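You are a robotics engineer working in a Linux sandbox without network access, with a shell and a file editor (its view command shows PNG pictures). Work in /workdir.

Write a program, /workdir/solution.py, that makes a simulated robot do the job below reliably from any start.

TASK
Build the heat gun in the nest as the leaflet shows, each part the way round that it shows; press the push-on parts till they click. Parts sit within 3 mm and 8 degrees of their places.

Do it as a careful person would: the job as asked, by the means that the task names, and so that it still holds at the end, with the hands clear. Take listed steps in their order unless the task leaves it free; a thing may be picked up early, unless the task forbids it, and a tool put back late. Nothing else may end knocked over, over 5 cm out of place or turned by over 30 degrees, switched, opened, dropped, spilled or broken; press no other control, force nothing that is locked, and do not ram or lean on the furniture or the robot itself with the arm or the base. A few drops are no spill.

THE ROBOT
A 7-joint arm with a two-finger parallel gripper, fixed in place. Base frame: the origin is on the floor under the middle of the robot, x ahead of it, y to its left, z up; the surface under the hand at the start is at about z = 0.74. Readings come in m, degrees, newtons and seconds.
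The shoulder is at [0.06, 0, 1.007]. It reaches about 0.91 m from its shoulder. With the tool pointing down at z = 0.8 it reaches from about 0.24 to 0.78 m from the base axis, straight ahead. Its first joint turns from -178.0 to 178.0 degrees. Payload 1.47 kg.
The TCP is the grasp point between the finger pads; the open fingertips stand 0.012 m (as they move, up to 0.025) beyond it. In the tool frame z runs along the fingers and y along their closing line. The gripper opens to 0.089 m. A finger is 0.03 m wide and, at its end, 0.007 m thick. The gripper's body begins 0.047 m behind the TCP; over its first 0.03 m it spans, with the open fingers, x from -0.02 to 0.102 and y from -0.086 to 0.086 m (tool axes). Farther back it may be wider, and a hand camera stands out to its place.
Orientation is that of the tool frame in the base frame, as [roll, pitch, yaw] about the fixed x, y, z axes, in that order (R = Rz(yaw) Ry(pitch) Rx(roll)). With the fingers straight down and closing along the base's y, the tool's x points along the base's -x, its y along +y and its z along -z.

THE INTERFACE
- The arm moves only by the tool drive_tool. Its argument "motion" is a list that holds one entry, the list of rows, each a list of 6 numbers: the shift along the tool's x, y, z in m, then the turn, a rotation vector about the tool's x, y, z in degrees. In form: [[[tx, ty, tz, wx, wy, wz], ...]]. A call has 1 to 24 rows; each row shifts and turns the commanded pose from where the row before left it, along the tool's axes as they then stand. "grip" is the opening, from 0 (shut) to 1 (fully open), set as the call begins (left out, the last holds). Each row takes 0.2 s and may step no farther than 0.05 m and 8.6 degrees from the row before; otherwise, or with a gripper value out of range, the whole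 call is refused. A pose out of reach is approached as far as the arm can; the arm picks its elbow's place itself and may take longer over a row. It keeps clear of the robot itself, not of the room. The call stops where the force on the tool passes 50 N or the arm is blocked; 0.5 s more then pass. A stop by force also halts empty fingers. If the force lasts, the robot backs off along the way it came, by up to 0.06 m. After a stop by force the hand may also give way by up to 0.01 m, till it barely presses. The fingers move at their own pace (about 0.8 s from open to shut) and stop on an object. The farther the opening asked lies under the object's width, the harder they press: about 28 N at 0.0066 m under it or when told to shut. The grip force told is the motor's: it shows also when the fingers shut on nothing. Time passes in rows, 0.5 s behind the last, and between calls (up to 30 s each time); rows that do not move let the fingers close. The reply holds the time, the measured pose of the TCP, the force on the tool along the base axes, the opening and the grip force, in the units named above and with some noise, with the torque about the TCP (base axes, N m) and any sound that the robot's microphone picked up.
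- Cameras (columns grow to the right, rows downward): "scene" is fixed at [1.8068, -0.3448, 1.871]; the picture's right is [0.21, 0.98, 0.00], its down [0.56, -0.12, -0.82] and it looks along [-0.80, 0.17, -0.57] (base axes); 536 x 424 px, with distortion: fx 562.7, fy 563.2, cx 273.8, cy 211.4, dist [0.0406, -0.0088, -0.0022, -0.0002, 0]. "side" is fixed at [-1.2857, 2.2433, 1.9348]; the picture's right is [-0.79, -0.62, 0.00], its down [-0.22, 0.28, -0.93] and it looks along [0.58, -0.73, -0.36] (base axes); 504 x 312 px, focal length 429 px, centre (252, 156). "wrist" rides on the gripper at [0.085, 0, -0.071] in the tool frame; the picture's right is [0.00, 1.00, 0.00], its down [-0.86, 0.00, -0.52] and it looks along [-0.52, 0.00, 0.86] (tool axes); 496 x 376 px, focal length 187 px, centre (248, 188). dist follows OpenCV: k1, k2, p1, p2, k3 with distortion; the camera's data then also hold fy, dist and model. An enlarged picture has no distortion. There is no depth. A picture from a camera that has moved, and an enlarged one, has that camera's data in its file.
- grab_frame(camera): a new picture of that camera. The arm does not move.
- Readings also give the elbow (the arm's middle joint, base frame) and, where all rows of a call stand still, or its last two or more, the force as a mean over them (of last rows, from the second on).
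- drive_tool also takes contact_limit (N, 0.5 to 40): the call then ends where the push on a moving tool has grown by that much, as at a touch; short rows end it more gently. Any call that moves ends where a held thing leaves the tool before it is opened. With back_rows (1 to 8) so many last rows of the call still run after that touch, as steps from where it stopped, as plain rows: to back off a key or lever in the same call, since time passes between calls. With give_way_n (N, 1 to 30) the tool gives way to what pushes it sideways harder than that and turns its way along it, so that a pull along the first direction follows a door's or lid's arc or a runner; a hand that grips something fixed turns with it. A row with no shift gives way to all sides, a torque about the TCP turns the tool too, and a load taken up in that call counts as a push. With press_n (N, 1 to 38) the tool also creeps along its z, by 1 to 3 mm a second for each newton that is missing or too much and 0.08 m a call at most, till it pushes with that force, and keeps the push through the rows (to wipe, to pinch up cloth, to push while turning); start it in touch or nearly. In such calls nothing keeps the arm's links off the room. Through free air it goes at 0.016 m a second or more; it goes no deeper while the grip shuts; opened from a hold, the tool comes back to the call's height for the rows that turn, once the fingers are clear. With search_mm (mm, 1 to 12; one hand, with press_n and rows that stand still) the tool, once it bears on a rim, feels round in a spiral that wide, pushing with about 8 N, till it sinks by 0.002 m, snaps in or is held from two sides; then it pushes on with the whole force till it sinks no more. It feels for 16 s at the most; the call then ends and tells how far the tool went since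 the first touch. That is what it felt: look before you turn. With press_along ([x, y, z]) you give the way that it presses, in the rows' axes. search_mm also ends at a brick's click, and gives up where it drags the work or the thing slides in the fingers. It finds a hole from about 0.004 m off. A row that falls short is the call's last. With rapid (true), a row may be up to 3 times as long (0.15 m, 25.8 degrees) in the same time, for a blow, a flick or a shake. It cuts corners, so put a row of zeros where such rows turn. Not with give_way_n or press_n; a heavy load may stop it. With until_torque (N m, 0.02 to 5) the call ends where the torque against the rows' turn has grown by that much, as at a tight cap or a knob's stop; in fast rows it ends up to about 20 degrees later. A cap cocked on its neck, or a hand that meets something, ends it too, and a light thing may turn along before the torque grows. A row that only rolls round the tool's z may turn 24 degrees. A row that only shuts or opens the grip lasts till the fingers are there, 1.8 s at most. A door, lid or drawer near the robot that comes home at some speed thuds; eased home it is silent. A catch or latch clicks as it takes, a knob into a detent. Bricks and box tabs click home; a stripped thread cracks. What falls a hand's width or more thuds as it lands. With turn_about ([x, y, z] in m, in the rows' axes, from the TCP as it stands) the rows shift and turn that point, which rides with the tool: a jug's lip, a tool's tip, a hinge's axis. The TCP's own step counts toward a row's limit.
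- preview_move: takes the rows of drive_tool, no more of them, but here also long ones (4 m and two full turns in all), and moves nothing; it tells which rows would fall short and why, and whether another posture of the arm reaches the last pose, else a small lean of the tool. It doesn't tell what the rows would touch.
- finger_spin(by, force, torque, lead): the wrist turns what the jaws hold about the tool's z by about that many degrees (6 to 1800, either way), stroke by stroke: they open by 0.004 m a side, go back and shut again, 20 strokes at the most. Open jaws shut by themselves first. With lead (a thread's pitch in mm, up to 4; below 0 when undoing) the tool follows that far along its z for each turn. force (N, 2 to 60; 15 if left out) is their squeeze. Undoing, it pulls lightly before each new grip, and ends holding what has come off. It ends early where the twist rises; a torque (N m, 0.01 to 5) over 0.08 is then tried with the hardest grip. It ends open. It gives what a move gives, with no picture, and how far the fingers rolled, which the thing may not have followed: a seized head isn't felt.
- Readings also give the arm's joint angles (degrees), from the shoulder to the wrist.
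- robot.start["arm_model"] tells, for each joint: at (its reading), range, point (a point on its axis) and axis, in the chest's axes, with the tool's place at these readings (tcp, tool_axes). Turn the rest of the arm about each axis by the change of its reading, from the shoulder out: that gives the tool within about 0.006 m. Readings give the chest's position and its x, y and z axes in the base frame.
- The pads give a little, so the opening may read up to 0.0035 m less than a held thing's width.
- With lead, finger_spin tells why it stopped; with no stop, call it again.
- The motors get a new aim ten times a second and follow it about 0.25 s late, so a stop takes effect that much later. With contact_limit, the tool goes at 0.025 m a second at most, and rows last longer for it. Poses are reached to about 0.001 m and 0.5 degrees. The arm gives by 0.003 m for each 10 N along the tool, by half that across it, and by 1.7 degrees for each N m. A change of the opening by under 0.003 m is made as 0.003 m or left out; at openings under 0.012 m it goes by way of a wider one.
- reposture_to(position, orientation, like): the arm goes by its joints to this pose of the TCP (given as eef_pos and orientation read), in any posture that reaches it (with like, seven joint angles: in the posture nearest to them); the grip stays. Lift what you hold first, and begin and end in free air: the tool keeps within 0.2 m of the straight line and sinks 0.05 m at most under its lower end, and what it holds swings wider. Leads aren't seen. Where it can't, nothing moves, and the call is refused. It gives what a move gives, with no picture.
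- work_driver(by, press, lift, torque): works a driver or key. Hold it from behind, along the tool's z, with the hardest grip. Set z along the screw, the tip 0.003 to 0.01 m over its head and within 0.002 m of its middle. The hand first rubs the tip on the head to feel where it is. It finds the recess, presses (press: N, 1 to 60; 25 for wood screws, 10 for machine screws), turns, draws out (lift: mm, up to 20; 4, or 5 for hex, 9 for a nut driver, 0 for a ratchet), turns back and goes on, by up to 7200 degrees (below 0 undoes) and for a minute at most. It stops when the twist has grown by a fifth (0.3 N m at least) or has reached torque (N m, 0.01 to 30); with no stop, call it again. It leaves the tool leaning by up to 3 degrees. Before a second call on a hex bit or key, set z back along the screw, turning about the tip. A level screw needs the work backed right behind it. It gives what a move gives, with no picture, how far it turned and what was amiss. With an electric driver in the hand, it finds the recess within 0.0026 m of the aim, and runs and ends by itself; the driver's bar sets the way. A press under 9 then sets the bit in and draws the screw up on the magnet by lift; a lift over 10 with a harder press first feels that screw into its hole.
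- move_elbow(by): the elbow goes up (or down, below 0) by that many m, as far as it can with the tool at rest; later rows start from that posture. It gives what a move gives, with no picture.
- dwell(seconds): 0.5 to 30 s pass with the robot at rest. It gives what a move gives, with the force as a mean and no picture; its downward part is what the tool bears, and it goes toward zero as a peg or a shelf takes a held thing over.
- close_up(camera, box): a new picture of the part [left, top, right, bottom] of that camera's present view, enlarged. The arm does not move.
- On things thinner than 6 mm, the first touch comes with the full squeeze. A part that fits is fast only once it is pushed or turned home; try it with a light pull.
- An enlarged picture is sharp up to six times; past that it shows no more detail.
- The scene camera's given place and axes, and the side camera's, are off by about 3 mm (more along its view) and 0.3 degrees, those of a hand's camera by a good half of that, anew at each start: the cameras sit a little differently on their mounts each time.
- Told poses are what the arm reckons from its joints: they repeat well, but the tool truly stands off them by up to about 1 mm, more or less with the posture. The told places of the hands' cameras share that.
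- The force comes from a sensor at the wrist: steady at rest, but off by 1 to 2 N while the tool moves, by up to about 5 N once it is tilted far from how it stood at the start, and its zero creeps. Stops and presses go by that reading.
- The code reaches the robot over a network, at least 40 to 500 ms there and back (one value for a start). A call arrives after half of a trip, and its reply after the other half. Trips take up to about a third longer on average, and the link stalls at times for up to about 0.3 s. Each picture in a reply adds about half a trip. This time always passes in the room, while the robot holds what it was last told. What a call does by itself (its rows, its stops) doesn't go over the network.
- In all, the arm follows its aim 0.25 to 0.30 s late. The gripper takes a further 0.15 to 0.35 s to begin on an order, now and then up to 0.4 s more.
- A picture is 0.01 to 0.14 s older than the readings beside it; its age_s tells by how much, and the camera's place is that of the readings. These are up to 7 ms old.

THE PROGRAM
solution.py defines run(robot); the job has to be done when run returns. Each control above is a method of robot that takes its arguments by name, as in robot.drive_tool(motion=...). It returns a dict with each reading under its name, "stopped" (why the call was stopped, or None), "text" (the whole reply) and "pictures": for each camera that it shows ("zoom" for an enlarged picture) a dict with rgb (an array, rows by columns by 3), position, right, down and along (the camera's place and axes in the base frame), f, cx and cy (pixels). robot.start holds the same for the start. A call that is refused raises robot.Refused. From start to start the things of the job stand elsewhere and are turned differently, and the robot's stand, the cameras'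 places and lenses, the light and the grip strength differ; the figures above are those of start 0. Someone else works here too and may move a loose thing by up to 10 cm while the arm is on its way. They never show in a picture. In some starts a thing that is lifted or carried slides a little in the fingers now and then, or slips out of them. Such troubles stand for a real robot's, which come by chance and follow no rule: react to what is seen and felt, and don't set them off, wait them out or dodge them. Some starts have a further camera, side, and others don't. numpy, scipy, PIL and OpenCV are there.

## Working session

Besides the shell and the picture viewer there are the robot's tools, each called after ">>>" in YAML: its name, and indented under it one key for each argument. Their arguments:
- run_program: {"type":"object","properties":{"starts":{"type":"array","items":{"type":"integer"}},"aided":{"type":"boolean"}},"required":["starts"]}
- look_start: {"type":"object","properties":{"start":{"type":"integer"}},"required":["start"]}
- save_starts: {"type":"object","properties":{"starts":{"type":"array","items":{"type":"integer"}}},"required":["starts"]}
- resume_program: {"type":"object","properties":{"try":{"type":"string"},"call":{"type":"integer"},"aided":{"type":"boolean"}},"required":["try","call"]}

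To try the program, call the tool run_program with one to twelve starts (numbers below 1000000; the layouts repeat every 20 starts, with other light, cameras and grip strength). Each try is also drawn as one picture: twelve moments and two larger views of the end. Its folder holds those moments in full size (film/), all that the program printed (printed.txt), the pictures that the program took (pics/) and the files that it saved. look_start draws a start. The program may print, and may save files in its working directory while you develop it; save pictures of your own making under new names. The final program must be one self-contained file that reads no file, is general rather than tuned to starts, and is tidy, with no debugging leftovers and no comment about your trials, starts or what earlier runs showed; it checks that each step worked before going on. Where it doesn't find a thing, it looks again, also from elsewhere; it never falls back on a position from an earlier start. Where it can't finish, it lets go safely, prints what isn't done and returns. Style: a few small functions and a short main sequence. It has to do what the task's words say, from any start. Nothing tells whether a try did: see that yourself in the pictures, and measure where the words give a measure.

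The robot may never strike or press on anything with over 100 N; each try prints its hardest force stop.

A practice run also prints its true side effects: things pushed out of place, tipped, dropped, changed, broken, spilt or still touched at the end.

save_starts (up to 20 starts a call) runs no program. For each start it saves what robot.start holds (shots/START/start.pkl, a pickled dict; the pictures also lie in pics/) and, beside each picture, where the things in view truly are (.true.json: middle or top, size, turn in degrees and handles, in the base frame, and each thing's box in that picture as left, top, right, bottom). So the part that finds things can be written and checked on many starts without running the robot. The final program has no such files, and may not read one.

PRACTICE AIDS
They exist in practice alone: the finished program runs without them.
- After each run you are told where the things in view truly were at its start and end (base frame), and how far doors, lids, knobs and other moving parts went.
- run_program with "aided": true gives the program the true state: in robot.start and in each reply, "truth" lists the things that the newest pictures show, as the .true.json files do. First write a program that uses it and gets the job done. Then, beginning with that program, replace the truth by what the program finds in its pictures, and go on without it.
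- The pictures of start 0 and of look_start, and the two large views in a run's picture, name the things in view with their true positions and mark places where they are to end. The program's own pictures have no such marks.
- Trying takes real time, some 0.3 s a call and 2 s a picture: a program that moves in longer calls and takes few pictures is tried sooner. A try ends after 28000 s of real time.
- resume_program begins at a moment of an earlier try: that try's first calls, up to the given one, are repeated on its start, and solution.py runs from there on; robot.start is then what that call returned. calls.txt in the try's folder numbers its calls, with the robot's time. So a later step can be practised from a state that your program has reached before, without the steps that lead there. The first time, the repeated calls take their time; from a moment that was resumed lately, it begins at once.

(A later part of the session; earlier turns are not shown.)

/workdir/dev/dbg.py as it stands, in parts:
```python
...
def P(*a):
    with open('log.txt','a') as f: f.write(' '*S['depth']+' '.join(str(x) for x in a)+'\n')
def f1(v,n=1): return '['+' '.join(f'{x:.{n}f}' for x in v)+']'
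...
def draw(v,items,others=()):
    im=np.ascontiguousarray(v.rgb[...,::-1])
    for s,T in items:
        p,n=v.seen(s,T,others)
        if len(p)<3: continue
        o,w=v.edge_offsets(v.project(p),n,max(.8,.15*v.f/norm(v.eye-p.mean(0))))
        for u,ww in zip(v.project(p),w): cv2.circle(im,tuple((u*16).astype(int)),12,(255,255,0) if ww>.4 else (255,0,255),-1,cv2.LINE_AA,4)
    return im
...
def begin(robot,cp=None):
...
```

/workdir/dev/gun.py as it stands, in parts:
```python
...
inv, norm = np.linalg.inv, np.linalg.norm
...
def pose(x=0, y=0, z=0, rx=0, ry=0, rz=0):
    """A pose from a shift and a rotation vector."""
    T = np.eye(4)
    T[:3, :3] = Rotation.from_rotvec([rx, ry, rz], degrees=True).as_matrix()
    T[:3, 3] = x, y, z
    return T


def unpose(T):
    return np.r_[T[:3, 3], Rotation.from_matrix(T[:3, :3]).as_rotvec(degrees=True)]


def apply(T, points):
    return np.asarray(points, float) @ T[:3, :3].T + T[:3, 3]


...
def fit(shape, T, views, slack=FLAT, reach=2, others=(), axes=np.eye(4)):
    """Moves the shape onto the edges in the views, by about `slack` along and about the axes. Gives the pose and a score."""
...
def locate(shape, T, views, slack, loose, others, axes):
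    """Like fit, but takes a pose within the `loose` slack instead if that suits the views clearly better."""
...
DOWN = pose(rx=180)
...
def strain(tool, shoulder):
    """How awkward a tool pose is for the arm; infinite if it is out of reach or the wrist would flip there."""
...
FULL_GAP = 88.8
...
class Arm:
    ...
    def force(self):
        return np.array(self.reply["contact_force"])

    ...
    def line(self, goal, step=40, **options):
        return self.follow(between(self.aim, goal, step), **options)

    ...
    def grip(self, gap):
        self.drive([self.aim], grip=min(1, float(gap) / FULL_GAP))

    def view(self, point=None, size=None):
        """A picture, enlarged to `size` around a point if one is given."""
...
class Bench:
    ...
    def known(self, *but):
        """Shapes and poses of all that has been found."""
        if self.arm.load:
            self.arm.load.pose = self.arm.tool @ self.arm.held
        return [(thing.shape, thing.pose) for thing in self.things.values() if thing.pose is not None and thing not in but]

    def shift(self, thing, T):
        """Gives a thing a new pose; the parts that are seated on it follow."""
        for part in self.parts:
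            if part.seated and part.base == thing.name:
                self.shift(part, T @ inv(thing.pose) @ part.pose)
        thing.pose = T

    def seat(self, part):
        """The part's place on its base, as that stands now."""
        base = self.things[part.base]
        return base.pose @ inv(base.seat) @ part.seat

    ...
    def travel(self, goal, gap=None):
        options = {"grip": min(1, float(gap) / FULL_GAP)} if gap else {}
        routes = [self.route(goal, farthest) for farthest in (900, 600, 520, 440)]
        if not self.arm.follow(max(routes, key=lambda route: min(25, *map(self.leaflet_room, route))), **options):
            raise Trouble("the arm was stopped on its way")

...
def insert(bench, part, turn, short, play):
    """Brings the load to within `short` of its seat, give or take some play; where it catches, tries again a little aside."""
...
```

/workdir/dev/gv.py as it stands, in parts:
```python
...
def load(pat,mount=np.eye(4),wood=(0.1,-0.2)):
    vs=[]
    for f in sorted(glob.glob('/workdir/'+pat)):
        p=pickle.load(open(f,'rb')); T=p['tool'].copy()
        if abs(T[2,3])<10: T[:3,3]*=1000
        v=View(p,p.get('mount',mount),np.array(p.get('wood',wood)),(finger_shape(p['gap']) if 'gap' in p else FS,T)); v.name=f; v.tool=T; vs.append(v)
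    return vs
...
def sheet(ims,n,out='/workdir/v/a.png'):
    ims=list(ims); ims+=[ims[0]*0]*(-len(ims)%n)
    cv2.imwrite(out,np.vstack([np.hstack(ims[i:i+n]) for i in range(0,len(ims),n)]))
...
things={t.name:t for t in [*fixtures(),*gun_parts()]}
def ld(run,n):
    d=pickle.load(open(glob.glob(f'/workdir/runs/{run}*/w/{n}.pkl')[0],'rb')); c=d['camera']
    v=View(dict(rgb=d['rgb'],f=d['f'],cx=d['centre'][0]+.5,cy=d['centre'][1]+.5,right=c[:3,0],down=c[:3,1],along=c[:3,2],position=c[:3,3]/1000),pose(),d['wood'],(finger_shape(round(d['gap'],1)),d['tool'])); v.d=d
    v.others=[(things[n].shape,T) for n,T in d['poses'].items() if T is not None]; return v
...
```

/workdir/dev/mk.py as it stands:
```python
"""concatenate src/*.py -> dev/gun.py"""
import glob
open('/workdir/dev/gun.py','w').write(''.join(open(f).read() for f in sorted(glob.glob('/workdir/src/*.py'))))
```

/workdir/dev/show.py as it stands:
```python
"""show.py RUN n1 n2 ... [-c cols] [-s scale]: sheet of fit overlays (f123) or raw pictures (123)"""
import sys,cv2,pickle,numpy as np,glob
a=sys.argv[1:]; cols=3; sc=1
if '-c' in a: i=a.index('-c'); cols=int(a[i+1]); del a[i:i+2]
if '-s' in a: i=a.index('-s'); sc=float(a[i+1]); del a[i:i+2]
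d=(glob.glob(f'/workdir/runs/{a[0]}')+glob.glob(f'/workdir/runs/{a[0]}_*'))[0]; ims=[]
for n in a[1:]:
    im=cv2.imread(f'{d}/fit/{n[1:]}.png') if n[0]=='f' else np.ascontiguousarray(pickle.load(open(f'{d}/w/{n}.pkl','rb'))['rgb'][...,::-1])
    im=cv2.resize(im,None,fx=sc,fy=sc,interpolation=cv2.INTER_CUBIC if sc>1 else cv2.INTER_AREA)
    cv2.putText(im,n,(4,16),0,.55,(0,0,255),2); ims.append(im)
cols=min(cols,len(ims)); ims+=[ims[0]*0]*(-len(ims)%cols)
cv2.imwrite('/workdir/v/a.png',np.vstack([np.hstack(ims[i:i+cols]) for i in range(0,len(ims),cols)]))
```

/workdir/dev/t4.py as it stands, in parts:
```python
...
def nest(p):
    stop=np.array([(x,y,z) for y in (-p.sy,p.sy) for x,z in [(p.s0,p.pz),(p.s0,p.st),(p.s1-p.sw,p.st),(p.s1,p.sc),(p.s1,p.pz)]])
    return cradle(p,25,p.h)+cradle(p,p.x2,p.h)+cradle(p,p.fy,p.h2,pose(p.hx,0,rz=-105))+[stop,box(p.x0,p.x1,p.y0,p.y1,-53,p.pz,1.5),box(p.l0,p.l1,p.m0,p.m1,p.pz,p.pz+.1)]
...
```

```bash
cd /workdir && dev/lg 020 "back |fit " 120 | tail -30; dev/lg 021 "grip|fit |back" 140 | tail; python - <<'EOF'
import sys; sys.path.insert(0,'/workdir/dev')
from gv import *
import glob
for f in sorted(glob.glob('ph15*/*'))[:60]: print(f.split('/')[-1],end=' ')
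EOF
```

```text
back 1 1.5 F [-0.2 1.2 1.3] [0.06 0.07 -0.00] 16.0
back 2 2.2 F [-1.1 0.4 2.5] [0.03 0.08 -0.01] 16.0
back 3 3.8 F [0.7 1.6 1.0] [0.01 0.03 0.00] 16.0
back 4 3.5 F [0.2 0.8 0.7] [-0.01 0.02 -0.01] 16.0
fit motor [237] [-0.35 0.32 -0.26 0.02 -0.13 -0.69] score 0.56 [0.60]
back 5 4.7 F [0.3 -0.0 0.4] [0.00 0.04 -0.01] 16.0
back 6 5.8 F [-2.2 1.0 1.0] [0.03 0.10 -0.05] 16.0
back 7 5.8 F [-2.1 0.2 1.8] [-0.00 0.14 -0.05] 16.0
back 8 6.2 F [-4.4 0.9 2.2] [-0.00 0.20 -0.06] 16.0
fit motor [242] [0.60 0.25 -0.22 0.01 -0.13 -0.65] score 0.57 [0.60]
back 9 6.3 F [-4.7 1.1 2.0] [0.01 0.20 -0.06] 16.0
back 10 6.5 F [-5.6 0.8 2.0] [0.02 0.25 -0.08] 16.0
back 11 6.9 F [-7.2 1.6 1.9] [0.06 0.34 -0.10] 16.0
back 12 7.3 F [-8.8 1.6 2.6] [0.03 0.36 -0.12] 16.0
fit motor [247] [1.40 0.27 -0.19 0.00 -0.09 -0.52] score 0.58 [0.61]
back 13 7.6 F [-8.8 1.4 2.8] [0.04 0.38 -0.13] 16.0
back 14 8.11 F [-9.9 1.0 2.9] [0.04 0.43 -0.15] 16.0
back 15 8.41 F [-10.3 2.2 2.6] [0.06 0.48 -0.13] 16.0
back 16 8.81 F [-11.3 1.6 3.9] [0.07 0.50 -0.16] 16.0
fit motor [252] [2.72 0.05 0.04 -0.01 -0.07 -0.78] score 0.54 [0.58]
back 17 9.11 F [-11.5 1.6 4.0] [0.05 0.50 -0.16] 16.0
back 18 9.51 F [-13.2 2.6 3.6] [0.07 0.58 -0.16] 16.0
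back 19 10.01 F [-14.5 2.3 3.7] [0.07 0.62 -0.18] 16.0
back 20 10.31 F [-15.0 1.8 4.9] [0.05 0.63 -0.21] 16.0
fit motor [257] [3.86 0.08 0.38 -0.06 -0.35 -0.81] score 0.52 [0.57]
back 21 10.81 F [-15.8 1.4 5.4] [0.03 0.65 -0.19] 16.0
fit motor [259] [4.11 0.01 0.52 -0.06 -0.32 -0.89] score 0.52 [0.54]
 #234 t522 1r [0.0 0.0 0.0] {'grip': 0.225} -> [516.0 154.2 832.8] F[0.3 -0.2 0.3] g20.4/0 
fit motor [236] [0.39 0.44 -0.33 -0.04 -1.61 -1.32] score 0.57 [0.64]
back G [7.4 2.0 -2.2 -0.0 -1.6 -1.3]
back [-17.9 5.8 -17.2]
#237 t527 8r [0.1 14.0 31.1] {'grip': 1} -> [515.7 130.7 847.5] F[0.0 -0.2 0.4] g88.8/0 
#241 t538 1r [0.0 0.0 0.0] {'grip': 0.0} -> [516.4 131.4 819.9] F[-0.7 0.7 4.5] g73.6/28 
#243 t539 1r [0.0 0.0 0.0] {'grip': 0.0} -> [516.5 131.4 819.9] F[-0.8 0.8 4.5] g73.6/28 
#244 t540 1r [0.0 0.0 0.0] {'grip': 1} -> [516.9 131.0 819.7] F[0.1 0.0 0.5] g88.8/0 
air_grille_0.pkl air_grille_1.pkl air_grille_2.pkl air_grille_3.pkl air_grille_4.pkl block_capacitor_0.pkl block_capacitor_1.pkl block_capacitor_2.pkl block_capacitor_3.pkl block_capacitor_4.pkl ceramic_cutout_0.pkl ceramic_cutout_1.pkl ceramic_cutout_2.pkl ceramic_cutout_3.pkl fan_motor_0.pkl fan_motor_1.pkl fan_motor_2.pkl fan_motor_3.pkl fan_motor_4.pkl fan_wheel_0.pkl fan_wheel_1.pkl fan_wheel_2.pkl grip_pad_0.pkl grip_pad_1.pkl grip_pad_2.pkl grip_pad_3.pkl grip_pad_4.pkl heat_shield_0.pkl heat_shield_1.pkl heat_shield_2.pkl heat_shield_3.pkl heat_shield_4.pkl heater_cartridge_0.pkl heater_cartridge_1.pkl heater_cartridge_2.pkl knob_0.pkl knob_1.pkl knob_2.pkl knob_3.pkl knob_4.pkl lower_housing_half_0.pkl lower_housing_half_1.pkl lower_housing_half_2.pkl lower_housing_half_3.pkl lower_housing_half_4.pkl mains_inlet_0.pkl mains_inlet_1.pkl mains_inlet_2.pkl mains_inlet_3.pkl mains_inlet_4.pkl nest_0.pkl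 nest_1.pkl nest_2.pkl nest_3.pkl nest_4.pkl speed_board_0.pkl speed_board_1.pkl speed_board_2.pkl spot_nozzle_0.pkl spot_nozzle_1.pkl 
```

```bash
cd /workdir && python - <<'EOF'
import json,glob
f=sorted(glob.glob('shots/15/pics/*wrist*.true.json')+glob.glob('shots/15/pics/*scene*.true.json'))[0]
d=json.load(open(f)); d=d if isinstance(d,list) else d.get('things',d)
for t in d:
    if 'wheel' in str(t) or 'motor' in str(t): print(t)
import sys; sys.path.insert(0,'/workdir/dev')
from gv import *
ims=[pickle.load(open(f'ph15/fan_wheel_{i}.pkl','rb'))['rgb'][...,::-1] for i in range(3)]
sheet([cv2.resize(np.ascontiguousarray(i),None,fx=.8,fy=.8) for i in ims],3)
EOF
```

```text
{'name': 'fan motor', 'centre': [0.343, -0.266, 0.767], 'size': [0.028, 0.028, 0.055], 'yaw': -7.0, 'tilt': 0, 'foot_top_z': [0.74, 0.795], 'box': [323, 156, 331, 170]}
{'name': 'fan wheel', 'centre': [0.611, 0.082, 0.748], 'size': [0.042, 0.042, 0.016], 'yaw': 76.0, 'tilt': 0, 'foot_top_z': [0.74, 0.756], 'box': [220, 204, 233, 216]}
```

View /workdir/v/a.png

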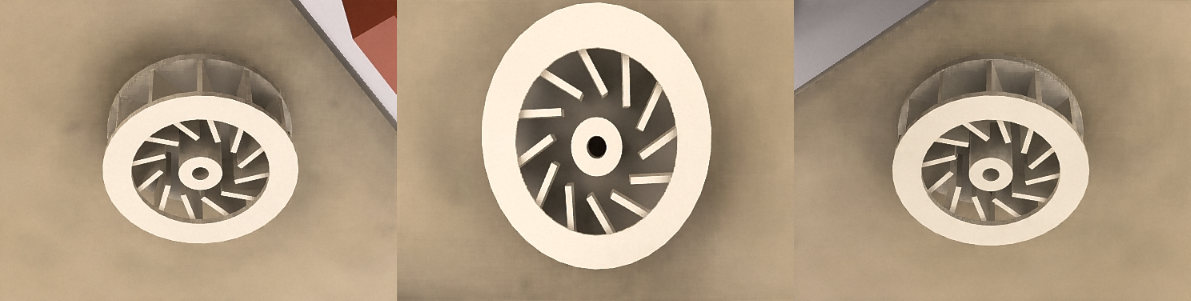

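```bash
cd /workdir && cat > dev/wx.py <<'EOF'
"""wheel experiments"""
from dbg import *
def setup(robot,cp):
    b=begin(robot,cp); w=b.things['fan wheel']; w.pose=b.seat(w); w.seated=True
    return b,b.arm,w,b.things['motor'],b.nest.pose
def look(b,tag,size=75):
    a=b.arm; w,mo,N=b.things['fan wheel'],b.things['motor'],b.nest.pose
    v=a.view(apply(mo.pose,[0,0,32]),size)
    T,s=gun.locate(mo.shape,mo.pose,[v],(3,.5,.3,.1,.5,1),(8,2,.3,.1,1,3),b.known(),N)
    b.shift(b.things['lower half'],T@inv(mo.pose)@b.things['lower half'].pose)
    best=max((gun.fit(w.shape,pose(*d*N[:3,0])@b.seat(w),[v],(1,.3,.3,.1,1,1),.8,b.known(),N) for d in (-4,-2,0,2)),key=lambda r:r[1])
    w.pose=best[0]; cv2.imwrite(f'fit/{v.n}.png',draw(v,[(w.shape,w.pose),(mo.shape,mo.pose)],b.known()))
    G=mo.pose@inv(mo.seat)
    P('back',tag,v.n,'motor',f1(unpose(inv(N)@G)),f'{s:.2f}','wheel rel',f1(delta(w,b.seat(w),w.pose,N),2),f'{best[1]:.2f}','F',f1(a.force@N[:3,:3]),'g',round(a.gap,1),'click',a.clicked)
def delta(p,T0,T,ax):
    F=pose(*apply(T0,p.shape.centre),*unpose(ax)[3:]); return unpose(inv(F)@T@inv(T0)@F)
EOF
cat > solution.py <<'EOF'
import sys; sys.path.insert(0,'/workdir/dev')
from wx import *
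def run(robot):
    b,a,w,mo,N=setup(robot,'028_start0/cp_motor.pkl'); way=N[:3,0]
    a.line(pose(z=30)@a.aim); look(b,'free')
    tools=[mo.pose@inv(mo.seat)@pose(66,0,10.2,ry=-17)@pose(rz=side)@DOWN@pose(z=-15.3) for side in (90,-90)]
    tool=min(tools,key=lambda t:strain(t,a.shoulder))
    b.travel(pose(z=25)@tool,FULL_GAP); a.line(tool,2,contact_limit=4); look(b,'open')
    for g in 82,78.8,75.6,72.4,69.2,66:
        a.grip(g); look(b,f'grip {g}')
        if a.clicked: break
    a.grip(FULL_GAP); look(b,'open'); a.line(pose(z=35)@a.aim); look(b,'up')
EOF
```

```text
(no output)
```

>>> resume_program:
  try: "028_start0"
  call: 246

```text
start 0: the program ran to its end; ended at 692 s after 21 calls; force stops 0; side effects: none; picture: runs/029_start0/film.png
truly, at the start (base frame, m): lower housing half middle [0.522, -0.114, 0.758], turned 105.0 degrees; air grille middle [0.54, -0.386, 0.774], turned 5.0 degrees; vane ring middle [0.543, -0.43, 0.774], turned 2.0 degrees; heater cartridge middle [0.605, -0.365, 0.772], turned -2.0 degrees; fan motor middle [0.318, -0.278, 0.767], turned 133.0 degrees; ceramic cutout middle [0.484, 0.225, 0.754], turned 78.0 degrees; trigger switch middle [0.374, 0.495, 0.754], turned -2.0 degrees; speed board middle [0.299, 0.216, 0.754], turned 143.0 degrees; block capacitor middle [0.276, 0.432, 0.754], turned -7.0 degrees; mains inlet middle [0.441, 0.203, 0.755], turned 95.0 degrees; trigger middle [0.284, 0.05, 0.751], turned 57.0 degrees; fan wheel middle [0.318, -0.189, 0.748], turned -149.0 degrees; upper housing half middle [0.538, 0.389, 0.759], turned 109.0 degrees; heat shield middle [0.536, -0.319, 0.778], turned -86.0 degrees; spot nozzle middle [0.446, -0.515, 0.755], turned -49.0 degrees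; grip pad middle [0.399, -0.367, 0.745], turned -49.0 degrees
truly, at the end (base frame, m): lower housing half middle [0.445, 0.054, 0.783], turned -90.0 degrees; air grille middle [0.54, -0.386, 0.774], turned 86.0 degrees; vane ring middle [0.515, 0.05, 0.793], turned 0.0 degrees; heater cartridge middle [0.515, -0.028, 0.794], turned 0.0 degrees; fan motor middle [0.516, 0.086, 0.793], turned 0.0 degrees; ceramic cutout middle [0.484, 0.225, 0.754], turned 78.0 degrees; trigger switch middle [0.374, 0.495, 0.754], turned -2.0 degrees; speed board middle [0.299, 0.216, 0.754], turned 143.0 degrees; block capacitor middle [0.276, 0.432, 0.754], turned -7.0 degrees; mains inlet middle [0.441, 0.203, 0.755], turned 95.0 degrees; trigger middle [0.284, 0.05, 0.751], turned 57.0 degrees; fan wheel middle [0.516, 0.108, 0.793], turned -175.0 degrees; upper housing half middle [0.538, 0.389, 0.759], turned 109.0 degrees; heat shield middle [0.536, -0.319, 0.778], turned -109.0 degrees; spot nozzle middle [0.446, -0.515, 0.755], turned -49.0 degrees; grip pad middle [0.399, -0.367, 0.745], turned -49.0 degrees
```

```bash
cd /workdir; dev/lg 029 "back|grip" 190; ls runs/029*/fit
```

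```text
back free 214 motor [1.0 1.9 -0.7 0.1 -0.7 -0.3] 0.64 wheel rel [0.58 0.21 -0.06 -0.00 0.03 -0.70] 0.55 F [-0.2 -0.1 0.4] g 20.4 click False
#215 t664 7r [1.2 13.5 21.8] {'grip': 1} -> [517.2 86.4 843.9] F[-0.3 -0.1 0.0] g88.8/0 
back open 217 motor [1.0 1.7 -0.8 0.1 -0.8 -0.0] 0.58 wheel rel [0.47 0.25 -0.17 -0.00 0.42 -1.04] 0.52 F [0.1 -0.1 0.1] g 88.8 click False
#218 t670 1r [0.0 0.0 0.0] {'grip': 0.923} -> [516.9 86.8 819.6] F[-0.1 -0.1 0.1] g82.0/0 
back grip 82 219 motor [0.9 1.7 -0.9 0.1 -0.9 -0.0] 0.57 wheel rel [0.50 0.22 -0.14 -0.01 0.49 -1.02] 0.52 F [0.1 -0.1 0.1] g 82.0 click False
#220 t672 1r [0.0 0.0 0.0] {'grip': 0.887} -> [516.9 86.8 819.6] F[-0.1 0.0 0.0] g78.8/0 
back grip 78.8 221 motor [0.9 1.6 -1.0 0.1 -1.0 0.0] 0.57 wheel rel [0.52 0.23 -0.14 -0.00 0.51 -1.03] 0.52 F [-0.0 -0.1 -0.0] g 78.8 click False
#222 t675 1r [0.0 0.0 0.0] {'grip': 0.851} -> [516.9 86.8 819.6] F[-0.1 -0.2 0.0] g76.0/0 
back grip 75.6 223 motor [0.9 1.6 -1.1 0.1 -1.0 0.1] 0.57 wheel rel [0.52 0.23 -0.14 -0.00 0.53 -1.01] 0.52 F [0.2 -0.1 0.0] g 76.0 click False
#224 t678 1r [-0.0 -0.0 0.0] {'grip': 0.815} -> [517.1 86.8 820.0] F[0.1 -1.1 1.2] g73.2/1 
back grip 72.4 225 motor [0.5 1.0 -1.4 0.1 -1.3 0.5] 0.56 wheel rel [2.40 0.24 -0.14 -0.00 0.79 -0.67] 0.51 F [1.1 0.1 1.2] g 73.2 click False
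#226 t680 1r [0.0 0.0 0.0] {'grip': 0.779} -> [517.0 87.0 819.5] F[-0.2 -0.6 1.6] g72.0/6 
back grip 69.2 227 motor [-0.4 0.6 -1.5 0.1 -1.3 0.8] 0.59 wheel rel [2.58 0.03 -0.11 0.00 0.90 -0.33] 0.31 F [0.6 -0.2 1.6] g 72.0 click False
#228 t687 1r [0.0 0.0 0.0] {'grip': 0.743} -> [517.1 87.1 819.7] F[-0.6 -0.6 2.5] g71.6/14 
back grip 66 229 motor [-0.6 0.6 -1.6 0.1 -1.4 0.9] 0.54 wheel rel [2.82 0.01 -0.07 -0.00 1.09 -0.14] 0.28 F [0.6 -0.6 2.5] g 71.6 click False
#230 t689 1r [-0.0 0.0 0.0] {'grip': 1} -> [516.5 86.8 819.1] F[-0.3 -0.2 0.0] g88.8/0 
back open 231 motor [-0.8 1.0 -1.4 0.1 -1.2 0.5] 0.55 wheel rel [2.48 0.01 -0.10 0.01 0.40 -0.22] 0.34 F [0.2 -0.3 0.0] g 88.8 click False
back up 233 motor [-0.8 1.5 -0.9 0.1 -0.9 -0.1] 0.53 wheel rel [2.30 0.25 -0.22 -0.00 0.84 -0.36] 0.34 F [0.1 -0.2 -0.1] g 88.8 click False
214.png
217.png
219.png
221.png
223.png
225.png
227.png
229.png
231.png
233.png
```

```bash
cd /workdir && python dev/show.py 029 f214 f223 f233 -c 3 -s 1 && cp v/a.png v/b.png; ls runs/023*/w | tr '\n' ' ' | cut -c1-200; python - <<'EOF'
import sys; sys.path.insert(0,'/workdir/dev')
from gv import *
A=cv2.imread('v/b.png'); ims=[np.ascontiguousarray(ld(r,n).rgb[...,::-1]) for r,n in (('029',214),('029',223),('029',233))]
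cv2.imwrite('v/a.png',np.vstack([A,np.hstack(ims)]))
EOF
```

```text
193.pkl 195.pkl 201.pkl 202.pkl 204.pkl 205.pkl 208.pkl 210.pkl 222.pkl 224.pkl 226.pkl 228.pkl 234.pkl 235.pkl 237.pkl 238.pkl 245.pkl 247.pkl 249.pkl 251.pkl 258.pkl 259.pkl 261.pkl 262.pkl 267.pkl 
```

View /workdir/v/a.png

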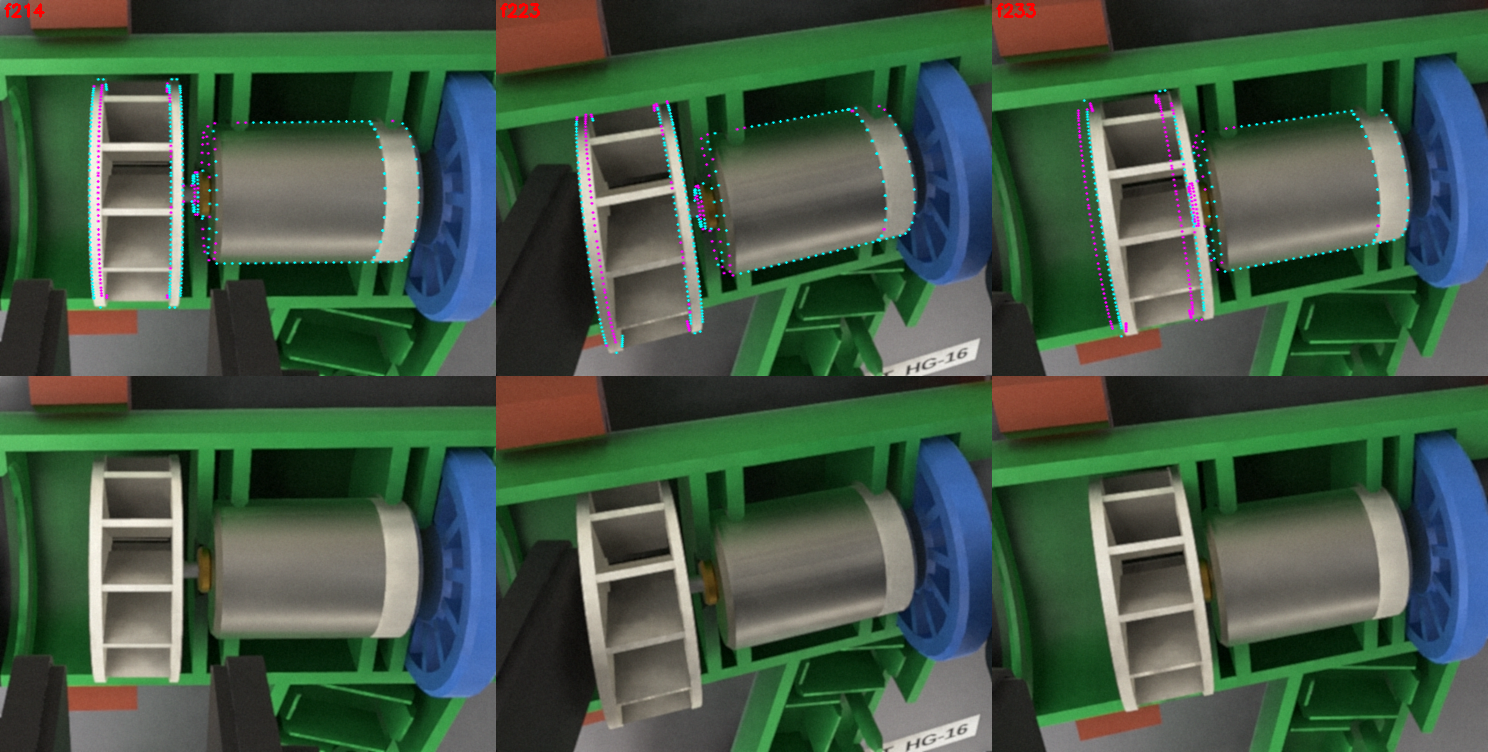

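```bash
cd /workdir && dev/lg 028_start0 "fit fan|plan fan" 170 | head -12;  dev/lg 023 "fit fan|plan fan|fit motor|fit lower" 170 | head -14; dev/lg 028_start2 "fit fan|plan fan" 170 | head -14
```

```text
   plan fan wheel NONE 22.6s
   plan fan wheel 2.9s merit 5.9 w44.4 spread 6.0 short 0.0 tip [330.9 -72.3 -41.7] z [-0.32 -0.55 -0.77] x [0.39 0.66 -0.64] pick [-50 2 -93] place [3 40 -4]
    fit fan wheel [214, 216] [0.45 -0.85 0.42 0.07 0.14 0.41] score 0.76 [0.74 0.82]
    fit fan wheel [221] [-0.45 -0.04 -0.46 -0.02 1.42 0.00] score 0.73 [0.76]
   plan fan wheel 19.8s merit 9.5 w16 spread 6.0 short 0.0 tip [40.6 0.5 15.1] z [0.00 0.00 -1.00] x [0.00 1.00 0.00] pick [-0 0 85] place [0 0 -13]
    fit fan wheel [225, 227] [6.32 -3.06 -0.99 -0.28 0.19 0.51] score 0.52 [0.66 0.57]
     fit fan wheel [235] [0.23 -0.05 0.23 0.43 -0.15 -0.28] score 0.52 [0.58]
    fit fan wheel [238] [-0.00 -0.01 -0.01 0.12 0.07 -0.14] score 0.51 [0.57]
   fit fan wheel [258, 260] [6.72 2.39 9.36 -0.68 -4.40 -1.76] score 0.30 [0.42 0.33]
   plan fan wheel 5.7s merit 8.8 w16 spread 6.0 short 0.0 tip [39.8 1.3 14.9] z [-0.00 -0.00 -1.00] x [0.01 1.00 -0.00] pick [-4 2 -15] place [0 0 -14]
    fit fan wheel [262, 264] [1.61 0.69 -0.33 0.02 0.22 -0.11] score 0.29 [0.35 0.37]
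   plan fan wheel 4.6s merit 8.9 w16 spread 6.0 short 0.0 tip [39.8 1.3 14.9] z [-0.00 -0.00 -1.00] x [0.01 1.00 -0.00] pick [-4 2 -12] place [0 0 -14]
  plan fan wheel 30.0s merit 9.4 w16 spread 6.0 short 0.0 tip [38.3 0.0 15.0] z [-0.00 0.00 -1.00] x [-0.00 1.00 0.00] pick [-0 0 -102] place [-0 0 -19]
   fit fan wheel [193, 195] [-5.03 3.49 -1.27 0.00 -0.03 -0.97] score 0.76 [0.78 0.78]
    fit fan wheel [202] [0.40 -0.04 0.59 -0.22 0.01 -0.05] score 0.60 [0.66]
   fit motor [201, 204] [0.67 0.51 -0.70 0.01 -0.27 -0.10] score 0.56 [0.55 0.62]
   fit fan wheel [205] [-0.90 0.02 2.01 -0.08 3.09 -0.14] score 0.68 [0.74]
   fit motor [208] [0.10 0.18 -0.00 0.00 0.01 -0.26] score 0.60 [0.65]
   fit motor [210] [0.27 0.12 -0.01 0.00 0.01 0.23] score 0.62 [0.65]
   fit fan wheel [222, 224] [4.57 1.32 0.93 -0.01 0.77 -1.34] score 0.77 [0.77 0.79]
   fit lower half [234, 237] [2.73 0.94 0.50 -0.23 -0.20 -1.31] score 0.58 [0.57 0.56]
   fit lower half [258, 261] [0.17 0.03 -1.19 0.14 0.11 -0.02] score 0.58 [0.61 0.55]
   fit lower half [278, 281] [0.02 0.08 0.66 -0.02 0.37 -0.02] score 0.63 [0.66 0.55]
   fit lower half [302, 305] [-1.19 0.03 0.04 0.50 -0.19 0.49] score 0.58 [0.60 0.57]
   fit lower half [323, 326] [-0.01 0.04 -0.30 0.27 0.16 0.05] score 0.59 [0.61 0.54]
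   fit lower half [350, 353] [-0.08 0.74 0.37 -0.64 -0.12 0.18] score 0.61 [0.62 0.58]
   plan fan wheel NONE 18.3s
   plan fan wheel 3.4s merit 5.9 w44.4 spread 6.0 short 0.0 tip [404.3 -187.2 -44.7] z [-0.17 -0.62 -0.76] x [0.20 0.74 -0.65] pick [-43 -26 -58] place [-15 37 22]
    fit fan wheel [222, 224] [1.06 -0.79 0.86 -0.05 0.11 0.52] score 0.78 [0.79 0.81]
    fit fan wheel [233] [-1.08 -0.07 0.66 0.14 4.23 0.03] score 0.76 [0.80]
   plan fan wheel 22.1s merit 9.5 w16 spread 6.0 short 0.0 tip [40.5 0.8 15.9] z [-0.01 -0.01 -1.00] x [0.00 1.00 -0.01] pick [-0 0 -67] place [0 0 -11]
    fit fan wheel [237, 239] [-0.30 -0.16 -0.02 -0.32 0.08 1.49] score 0.09 [0.03 0.19]
   plan fan wheel NONE 20.6s
   plan fan wheel 4.7s merit 5.8 w44.4 spread 6.0 short 0.0 tip [404.3 -187.2 -44.7] z [-0.17 -0.62 -0.76] x [0.20 0.74 -0.65] pick [-50 6 -97] place [-15 37 22]
    fit fan wheel [248, 250] [0.48 -0.52 0.68 -0.05 0.06 0.16] score 0.80 [0.79 0.83]
    fit fan wheel [260] [-0.49 -0.10 -0.45 -0.03 1.27 -0.03] score 0.74 [0.78]
   plan fan wheel 20.2s merit 9.5 w16 spread 6.0 short 0.0 tip [40.5 0.8 15.9] z [-0.01 -0.01 -1.00] x [0.00 1.00 -0.01] pick [-0 0 -67] place [0 0 -11]
    fit fan wheel [264, 266] [1.90 -0.97 -0.95 0.27 -0.07 0.15] score 0.74 [0.78 0.77]
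     fit fan wheel [273] [0.02 -0.11 0.17 0.14 0.05 -0.14] score 0.68 [0.73]
    fit fan wheel [276] [-0.05 -0.11 0.04 0.18 0.15 0.12] score 0.69 [0.73]
```

```bash
cd /workdir && python - <<'EOF'
import sys; sys.path.insert(0,'/workdir/dev')
from gv import *
R=lambda r,n: np.ascontiguousarray(ld(r,n).rgb[...,::-1])
F=lambda r,n: cv2.imread(glob.glob(f'runs/{r}*/fit/{n}.png')[0])
sheet([cv2.resize(i,None,fx=.75,fy=.75,interpolation=cv2.INTER_AREA) for i in [F('028_start0',216),F('028_start0',221),F('028_start0',225),F('028_start0',227),F('028_start2',237),F('028_start2',264),R('023',222),R('023',224)]],4)
EOF
```

```text
(no output)
```

View /workdir/v/a.png

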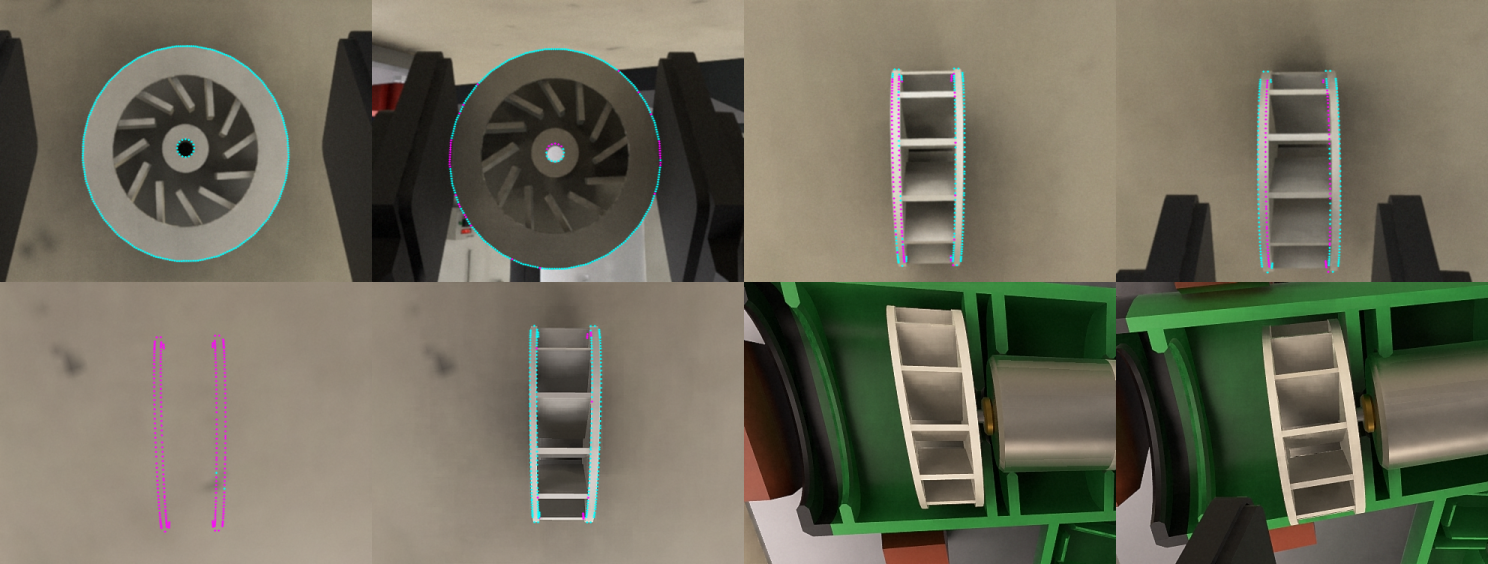

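```bash
cd /workdir && python - <<'EOF'
import sys; sys.path.insert(0,'/workdir/dev')
from gv import *
w=things['fan wheel']
for r,n in (('028_start0',225),('028_start0',227),('028_start0',238),('028_start2',264),('028_start2',266),('023',195),('029',214),('023',222)):
    v=ld(r,n); T=v.d['poses']['fan wheel']; out=[]
    for U in T,T@pose(z=16,rx=180):
        out.append(max(fit(w.shape,U,[v],(8,8,1,1,1,5),re)[1] for re in (1,3,6,9)))
    print(r,n,np.round(out,2))
EOF
dev/lg 028_start0 "." 150 | sed -n '/plan_turning/,/line_up/p' | grep -v lack | head -30;  dev/lg 028_start2 "." 150 | sed -n '/plan_turning/,/plan_seating/p' | grep -v lack | sed -n 12,36p
```

```text
028_start0 225 [0.56 0.75]
028_start0 227 [0.56 0.72]
028_start0 238 [0.52 0.6 ]
028_start2 264 [0.79 0.57]
028_start2 266 [0.77 0.54]
023 195 [0.76 0.58]
029 214 [0.57 0.66]
023 222 [0.75 0.52]
  > plan_turning fan wheel
   plan fan wheel 2.9s merit 5.9 w44.4 spread 6.0 short 0.0 tip [330.9 -72.3 -41.7] z [-0.32 -0.55 -0.77] x [0.39 0.66 -0.64] pick [-50 2 -93] place [
  > take fan wheel
   > sight fan wheel
    #213 t581 14r [151.2 85.9 191.4] {'grip': 0.635} -> [368.1 -124.3 874.2] F[0.0 -0.1 0.0] g56.4/0 
    #215 t584 10r [-14.1 -0.2 109.9]  -> [322.1 -184.8 792.8] F[-0.3 0.0 -0.2] g56.4/0 
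    fit fan wheel [214, 216] [0.45 -0.85 0.42 0.07 0.14 0.41] score 0.76 [0.74 0.82]
   #217 t587 4r [-6.9 0.7 6.7]  -> [321.3 -184.4 782.7] F[-0.3 -0.1 0.2] g56.4/0 
   #218 t589 6r [-11.7 0.1 10.0] {'cl': 6} -> [321.4 -184.2 767.9] F[-0.3 -0.3 0.4] g56.4/0 
   #219 t591 1r [0.0 -0.0 0.0] {'grip': 0.0} -> [321.0 -183.8 767.1] F[-0.2 -0.2 0.1] g44.8/27 
  > lay_down 
   #220 t596 24r [166.7 -111.6 -77.8]  -> [455.7 -189.7 803.9] F[-0.2 0.1 0.0] g44.8/28 
   > measure_hold 
    fit fan wheel [221] [-0.45 -0.04 -0.46 -0.02 1.42 0.00] score 0.73 [0.76]
   #222 t601 13r [25.0 -0.1 28.4] {'cl': 2.5} -> [457.2 -189.8 769.0] F[-0.2 0.0 0.5] g44.8/28 stopped in row 13: TOUCH
   #223 t602 1r [0.0 0.0 0.0] {'grip': 0.554} -> [457.2 -189.8 769.0] F[-0.2 0.1 0.2] g48.8/0 
 > build_in fan wheel
  > plan_seating fan wheel
   plan fan wheel 19.8s merit 9.5 w16 spread 6.0 short 0.0 tip [40.6 0.5 15.1] z [0.00 0.00 -1.00] x [0.00 1.00 0.00] pick [-0 0 85] place [0 0 -13]
  > take fan wheel
   > sight fan wheel
    #224 t622 23r [-128.5 39.2 -69.5] {'grip': 0.315} -> [402.5 -244.9 870.4] F[-0.2 0.1 -0.1] g28.0/0 
    #226 t625 8r [75.0 -0.3 49.0]  -> [438.8 -180.1 821.5] F[-0.2 0.1 0.0] g28.0/0 
    fit fan wheel [225, 227] [6.32 -3.06 -0.99 -0.28 0.19 0.51] score 0.52 [0.66 0.57]
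   #228 t628 5r [-6.8 1.0 11.0]  -> [436.5 -186.9 810.9] F[0.0 -0.1 0.0] g28.0/0 
   #229 t629 3r [0.2 0.1 0.1]  -> [437.0 -186.8 810.7] F[-0.2 -0.1 -0.1] g28.0/0 
   #230 t631 4r [0.1 -0.0 9.2] {'cl': 6} -> [437.0 -186.7 801.2] F[-0.2 0.0 0.0] g28.0/0 
   #231 t632 1r [0.0 0.0 0.0] {'grip': 0.0} -> [436.9 -186.7 801.3] F[-0.2 0.1 0.1] g16.0/28 
  > line_up fan wheel
   #228 t485 3r [-0.2 0.2 0.1]  -> [744.0 -21.3 782.9] F[-1.4 0.0 -0.1] g56.4/0 
   #229 t487 3r [0.0 0.2 0.1]  -> [743.9 -21.4 782.9] F[-1.3 -0.2 0.0] g56.4/0 
   #230 t489 6r [-11.9 0.1 10.1] {'cl': 6} -> [743.7 -21.7 766.7] F[-1.0 -0.1 0.3] g56.4/0 
   #231 t490 1r [0.0 0.0 0.0] {'grip': 0.0} -> [744.1 -22.5 766.8] F[-0.9 0.2 0.5] g44.8/28 
  > lay_down 
   #232 t496 24r [-80.9 2.0 -45.1]  -> [495.9 58.6 805.7] F[-0.5 0.1 -0.7] g44.8/28 
   > measure_hold 
    fit fan wheel [233] [-1.08 -0.07 0.66 0.14 4.23 0.03] score 0.76 [0.80]
   #234 t500 14r [28.7 -0.4 28.8] {'cl': 2.5} -> [497.1 58.9 767.7] F[-0.4 -0.3 -0.9] g44.8/27 stopped in row 14: TOUCH
   #235 t501 1r [0.0 0.0 0.0] {'grip': 0.554} -> [497.1 58.9 767.7] F[-0.5 -0.3 -1.3] g48.8/0 
 > build_in fan wheel
  > plan_seating fan wheel
  > plan_turning fan wheel
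   plan fan wheel 4.7s merit 5.8 w44.4 spread 6.0 short 0.0 tip [404.3 -187.2 -44.7] z [-0.17 -0.62 -0.76] x [0.20 0.74 -0.65] pick [-50 6 -97] place 
  > take fan wheel
   > sight fan wheel
    #247 t565 22r [6.9 -99.9 -41.0] {'grip': 0.635} -> [476.3 123.6 866.0] F[-0.9 0.0 -0.3] g56.8/0 
    #249 t567 9r [-8.2 0.1 104.8]  -> [476.3 48.5 792.0] F[-1.1 0.2 -0.8] g56.8/0 
    fit fan wheel [248, 250] [0.48 -0.52 0.68 -0.05 0.06 0.16] score 0.80 [0.79 0.83]
   #251 t570 4r [-6.7 0.2 6.5]  -> [475.4 48.2 782.6] F[-1.0 0.0 -0.3] g56.8/0 
   #252 t571 3r [0.1 -0.2 0.1]  -> [475.2 48.2 782.6] F[-0.9 0.1 -0.6] g56.8/0 
   #253 t572 3r [0.1 -0.2 0.1]  -> [476.8 47.9 782.6] F[-1.1 -0.3 -0.6] g56.8/0 
   #254 t574 3r [0.0 0.3 -0.0]  -> [475.1 48.2 782.5] F[-0.9 -0.2 -0.6] g56.8/0 
   #255 t575 3r [0.1 -0.3 0.0]  -> [476.0 47.9 782.9] F[-0.8 0.3 -0.7] g56.8/0 
   #256 t577 6r [-12.0 0.0 10.1] {'cl': 6} -> [476.1 47.7 766.8] F[-0.9 0.2 -0.8] g56.8/0 
```

```bash
cd /workdir && dev/lg 028_start2 "." 170 | sed -n '/checkpoint fan/,/checkpoint air/p' | grep -E "true_up|fit lower|grip'" | head -8; dev/lg 028_start2 "fit " 130 | sed -n '/air grille/,/upper half/p' | head -34; dev/lg 028_start2 "." 170 | sed -n '/plan upper/,/does not go in/p' | grep -E "plan|fit |'cl'" | head -14
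```

```text
> true_up lower half
  #334 t724 20r [-45.9 49.9 29.3] {'grip': 0.811} -> [417.4 380.0 859.8] F[-0.2 0.3 0.0] g72.4/0 
  fit lower half [335, 337] [-0.71 0.76 0.49 0.72 1.49 -1.89] score 0.58 [0.59 0.60]
 #339 t733 1r [-0.0 0.0 -0.0] {'grip': 0.619} -> [367.7 434.5 811.6] F[-0.2 -0.1 0.1] g58.0/16 
 #341 t737 1r [-0.0 -0.0 0.0] {'grip': 0.743} -> [358.3 439.4 808.8] F[-0.1 0.3 -0.5] g66.4/0 
  #342 t739 8r [-75.2 0.4 -57.8] {'grip': 0.811} -> [411.0 386.1 867.1] F[-0.1 0.2 -0.2] g72.4/0 
  fit lower half [343, 345] [0.03 -0.41 1.03 -0.38 0.45 -0.05] score 0.61 [0.61 0.60]
    #346 t748 18r [-366.5 324.1 -9.8] {'grip': 0.203} -> [680.4 75.4 865.8] F[-0.2 -0.2 -0.2] g18.0/0 
    fit air grille [347, 349] [-1.02 2.22 -0.30 -0.03 -0.04 -0.04] score 0.70 [0.73 0.72]
     fit air grille [356] [0.11 -0.17 -0.01 -0.25 -3.35 0.16] score 0.68 [0.73]
    fit lower half [355, 358] [0.58 -0.33 -0.74 -0.17 -0.14 0.00] score 0.57 [0.56 0.57]
    fit air grille [359] [-0.01 -0.05 -0.09 -0.01 -0.02 0.10] score 0.68 [0.73]
   fit air grille [365, 367] [0.05 -0.54 -0.26 0.02 -0.28 0.33] score 0.63 [0.71 0.68]
    fit trigger [370, 372] [-0.39 0.17 0.45 0.17 -0.01 0.01] score 0.71 [0.71 0.74]
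     fit trigger [379] [-0.08 0.07 -0.05 0.03 0.04 -0.00] score 0.70 [0.73]
    fit lower half [378, 381] [-0.14 0.14 -0.03 0.04 -0.14 0.08] score 0.61 [0.62 0.58]
    fit trigger [382] [-0.02 0.02 0.01 -0.03 -0.10 0.00] score 0.70 [0.72]
   fit trigger [387, 389] [0.48 -0.45 -1.32 1.21 3.24 -0.02] score 0.74 [0.72 0.77]
    fit switch [392, 394] [0.11 -0.02 0.66 -0.05 0.13 0.05] score 0.75 [0.79 0.76]
     fit switch [401] [-0.17 -0.03 -0.06 -0.07 -1.11 0.01] score 0.70 [0.75]
    fit lower half [400, 403] [-0.07 0.11 -0.15 -0.03 0.09 -0.01] score 0.62 [0.64 0.58]
    fit switch [404] [-0.05 -0.02 0.04 0.02 0.03 0.01] score 0.70 [0.76]
   fit switch [410, 412] [-0.66 -0.28 0.71 0.12 -0.08 0.13] score 0.78 [0.80 0.79]
    fit board [414, 416] [-0.07 0.09 1.11 0.00 -0.12 0.12] score 0.71 [0.73 0.76]
     fit board [427] [0.00 -0.07 0.04 0.20 -0.48 -0.11] score 0.71 [0.75]
    fit lower half [426, 429] [-0.30 0.04 0.29 0.43 -0.14 -0.17] score 0.59 [0.62 0.54]
    fit board [430] [0.01 -0.01 0.05 -0.01 0.27 -0.03] score 0.70 [0.74]
   fit board [438, 440] [-0.17 -0.54 1.08 0.17 0.07 -0.01] score 0.72 [0.76 0.76]
    fit cutout [442, 444] [-0.08 0.34 0.44 0.07 -0.14 0.13] score 0.74 [0.77 0.77]
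     fit cutout [451] [-0.18 -0.03 -0.11 0.16 -0.84 -0.09] score 0.66 [0.71]
    fit lower half [450, 453] [-0.17 -0.22 -0.15 -0.30 0.35 0.02] score 0.59 [0.62 0.58]
    fit cutout [454] [-0.23 0.06 0.22 0.23 0.01 0.02] score 0.69 [0.73]
   fit cutout [459, 461] [0.80 0.21 0.72 -0.43 -0.22 0.12] score 0.77 [0.78 0.77]
    fit inlet [463, 465] [-0.02 0.01 0.57 -0.60 -0.03 0.16] score 0.73 [0.74 0.77]
     fit inlet [472] [-0.33 -0.08 0.23 0.16 -0.33 -0.24] score 0.68 [0.72]
    fit lower half [471, 474] [0.08 0.58 0.18 -0.12 0.33 -0.08] score 0.56 [0.61 0.39]
    fit inlet [475] [0.01 0.00 0.01 -0.00 0.14 -0.10] score 0.71 [0.75]
   fit inlet [482, 484] [-0.70 -0.99 -0.21 0.50 -0.34 -0.18] score 0.70 [0.72 0.74]
    fit capacitor [487, 489] [-0.08 0.13 0.40 -0.41 0.51 -0.01] score 0.81 [0.79 0.81]
     fit capacitor [495] [-0.10 -0.03 -0.18 0.02 -0.53 0.09] score 0.79 [0.81]
    fit lower half [494, 497] [-0.27 -1.15 -0.53 0.07 0.50 -0.02] score 0.62 [0.62 0.58]
    fit capacitor [498] [0.08 -0.01 -0.05 0.00 0.09 0.02] score 0.79 [0.81]
   plan upper half 0.3s merit 6.2 w58 spread 6.0 short 0.0 tip [48.0 -1.0 3.4] z [0.15 -0.01 -0.99] x [0.99 -0.00 0.15] pick [-3 -10 -15] place [-9 2 -101]
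    fit upper half [509, 511] [-3.87 1.44 0.86 0.33 -0.34 0.33] score 0.76 [0.78 0.74]
   #514 t1032 12r [-6.3 -0.2 34.9] {'cl': 6} -> [130.6 701.1 764.4] F[-0.1 0.0 -0.2] g70.0/0 
     fit upper half [518] [0.29 0.01 0.33 -0.14 -0.44 0.06] score 0.73 [0.73]
    fit lower half [517, 520] [-0.66 -2.31 -0.25 0.50 0.44 0.25] score 0.60 [0.60 0.45]
    fit upper half [521] [0.03 0.02 0.07 0.01 0.14 -0.02] score 0.75 [0.74]
   #524 t1049 12r [-2.6 -0.0 16.5] {'cl': 5} -> [357.5 436.5 830.3] F[-0.3 0.4 0.0] g58.0/28 stopped in row 6: TOUCH
    fit upper half [526] [0.07 0.06 -0.08 -0.03 0.27 0.00] score 0.75 [0.75]
   #528 t1053 12r [-2.6 -0.1 16.6] {'cl': 5} -> [358.2 437.0 831.2] F[-0.4 0.4 0.4] g58.0/28 stopped in row 6: TOUCH
    fit upper half [530] [-0.05 -0.01 0.06 0.04 -0.09 -0.01] score 0.75 [0.75]
   #534 t1060 12r [-2.5 -0.0 16.8] {'cl': 5} -> [356.9 436.0 831.0] F[-0.6 0.1 0.2] g58.0/28 stopped in row 6: TOUCH
    fit upper half [536] [-0.02 -0.01 0.07 0.01 -0.06 0.01] score 0.76 [0.76]
   #539 t1068 12r [-2.5 0.0 16.6] {'cl': 5} -> [356.7 436.4 830.8] F[-0.1 0.2 0.1] g58.0/28 stopped in row 6: TOUCH
    fit upper half [541] [-0.02 0.01 0.02 -0.02 0.04 -0.03] score 0.74 [0.74]
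```

```bash
cd /workdir && grep -B14 -m1 "arm was stopped" runs/028_start2/log.txt | grep "#" | tail -5 | cut -c1-420; grep -E "^ *#" runs/028_start2/log.txt | awk 'NR%45==0' | sed -e 's/.*-> //; s/ F\[.*J/ J/' | cut -c1-60 | tr '\n' ';'
```

```text
   #902 t1562 1r [2.4 -0.2 1.0]  -> [352.1 430.5 837.1] F[1.6 0.0 0.6] M[-0.10 -0.13 0.09] J[120 41 72 52] g58.0/27 
   #903 t1564 3r [0.8 1.2 1.7]  -> [351.6 429.2 835.2] F[2.8 1.6 2.6] M[-0.22 -0.37 0.35] J[120 41 72 51] g58.0/28 
   #904 t1566 12r [1.4 0.5 16.6] {'contact_limit': 5} -> [352.3 430.2 832.9] F[2.1 1.4 1.7] M[-0.02 -0.15 0.23] J[120 42 71 51] g58.0/27 stopped in row 7: the force on the tool changed by as much as was asked; the commanded pose now lies on the row's line, as far along as the tool got
   #905 t1567 2r [0.1 1.0 -3.5]  -> [351.7 428.4 836.4] F[3.0 2.2 0.7] M[0.04 -0.16 0.37] J[120 42 72 52] g58.0/28 
   #907 t1572 22r [-150.6 -292.1 49.2]  -> [142.7 695.2 873.9] F[0.9 -0.3 -1.5] M[0.02 0.18 0.01] J[161 19 12 91] g58.0/27 out of reach, approached as far as the arm can: row 19 (row 19: the arm is stretched; short by 0.011 m and 3.0 degrees)
[775.7 179.9 831.8] J[-8 -26 84 58] g46.0/0 ;[641.9 -87.6 824.0] J[18 31 -100 42] g40.0/0 ;[480.5 50.1 821.2] J[2 -0 67 37] g44.8/28 ;[349.5 447.5 831.1] J[33 -24 29 49] g16.0/28 ;[280.6 410.6 873.2] J[35 -6 21 44] g12.8/0 ;[308.1 351.1 835.6] J[51 -8 -149 40] g18.0/27 ;[267.4 327.2 818.9] J[120 -1 28 35] g26.0/28 ;[355.6 435.1 834.1] J[118 32 82 54] g58.0/27 ;[351.4 434.5 835.6] J[119 31 82 54] g58.0/27 ;[352.2 430.1 837.0] J[119 31 81 53] g58.0/27 ;[352.2 427.8 837.4] J[118 37 76 57] g58.0/27 ;[350.8 431.0 836.6] J[120 33 80 53] g58.0/28 ;[349.0 432.1 836.3] J[119 32 82 52] g57.6/28 ;[351.7 428.4 836.4] J[120 42 72 52] g58.0/28 ;
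```

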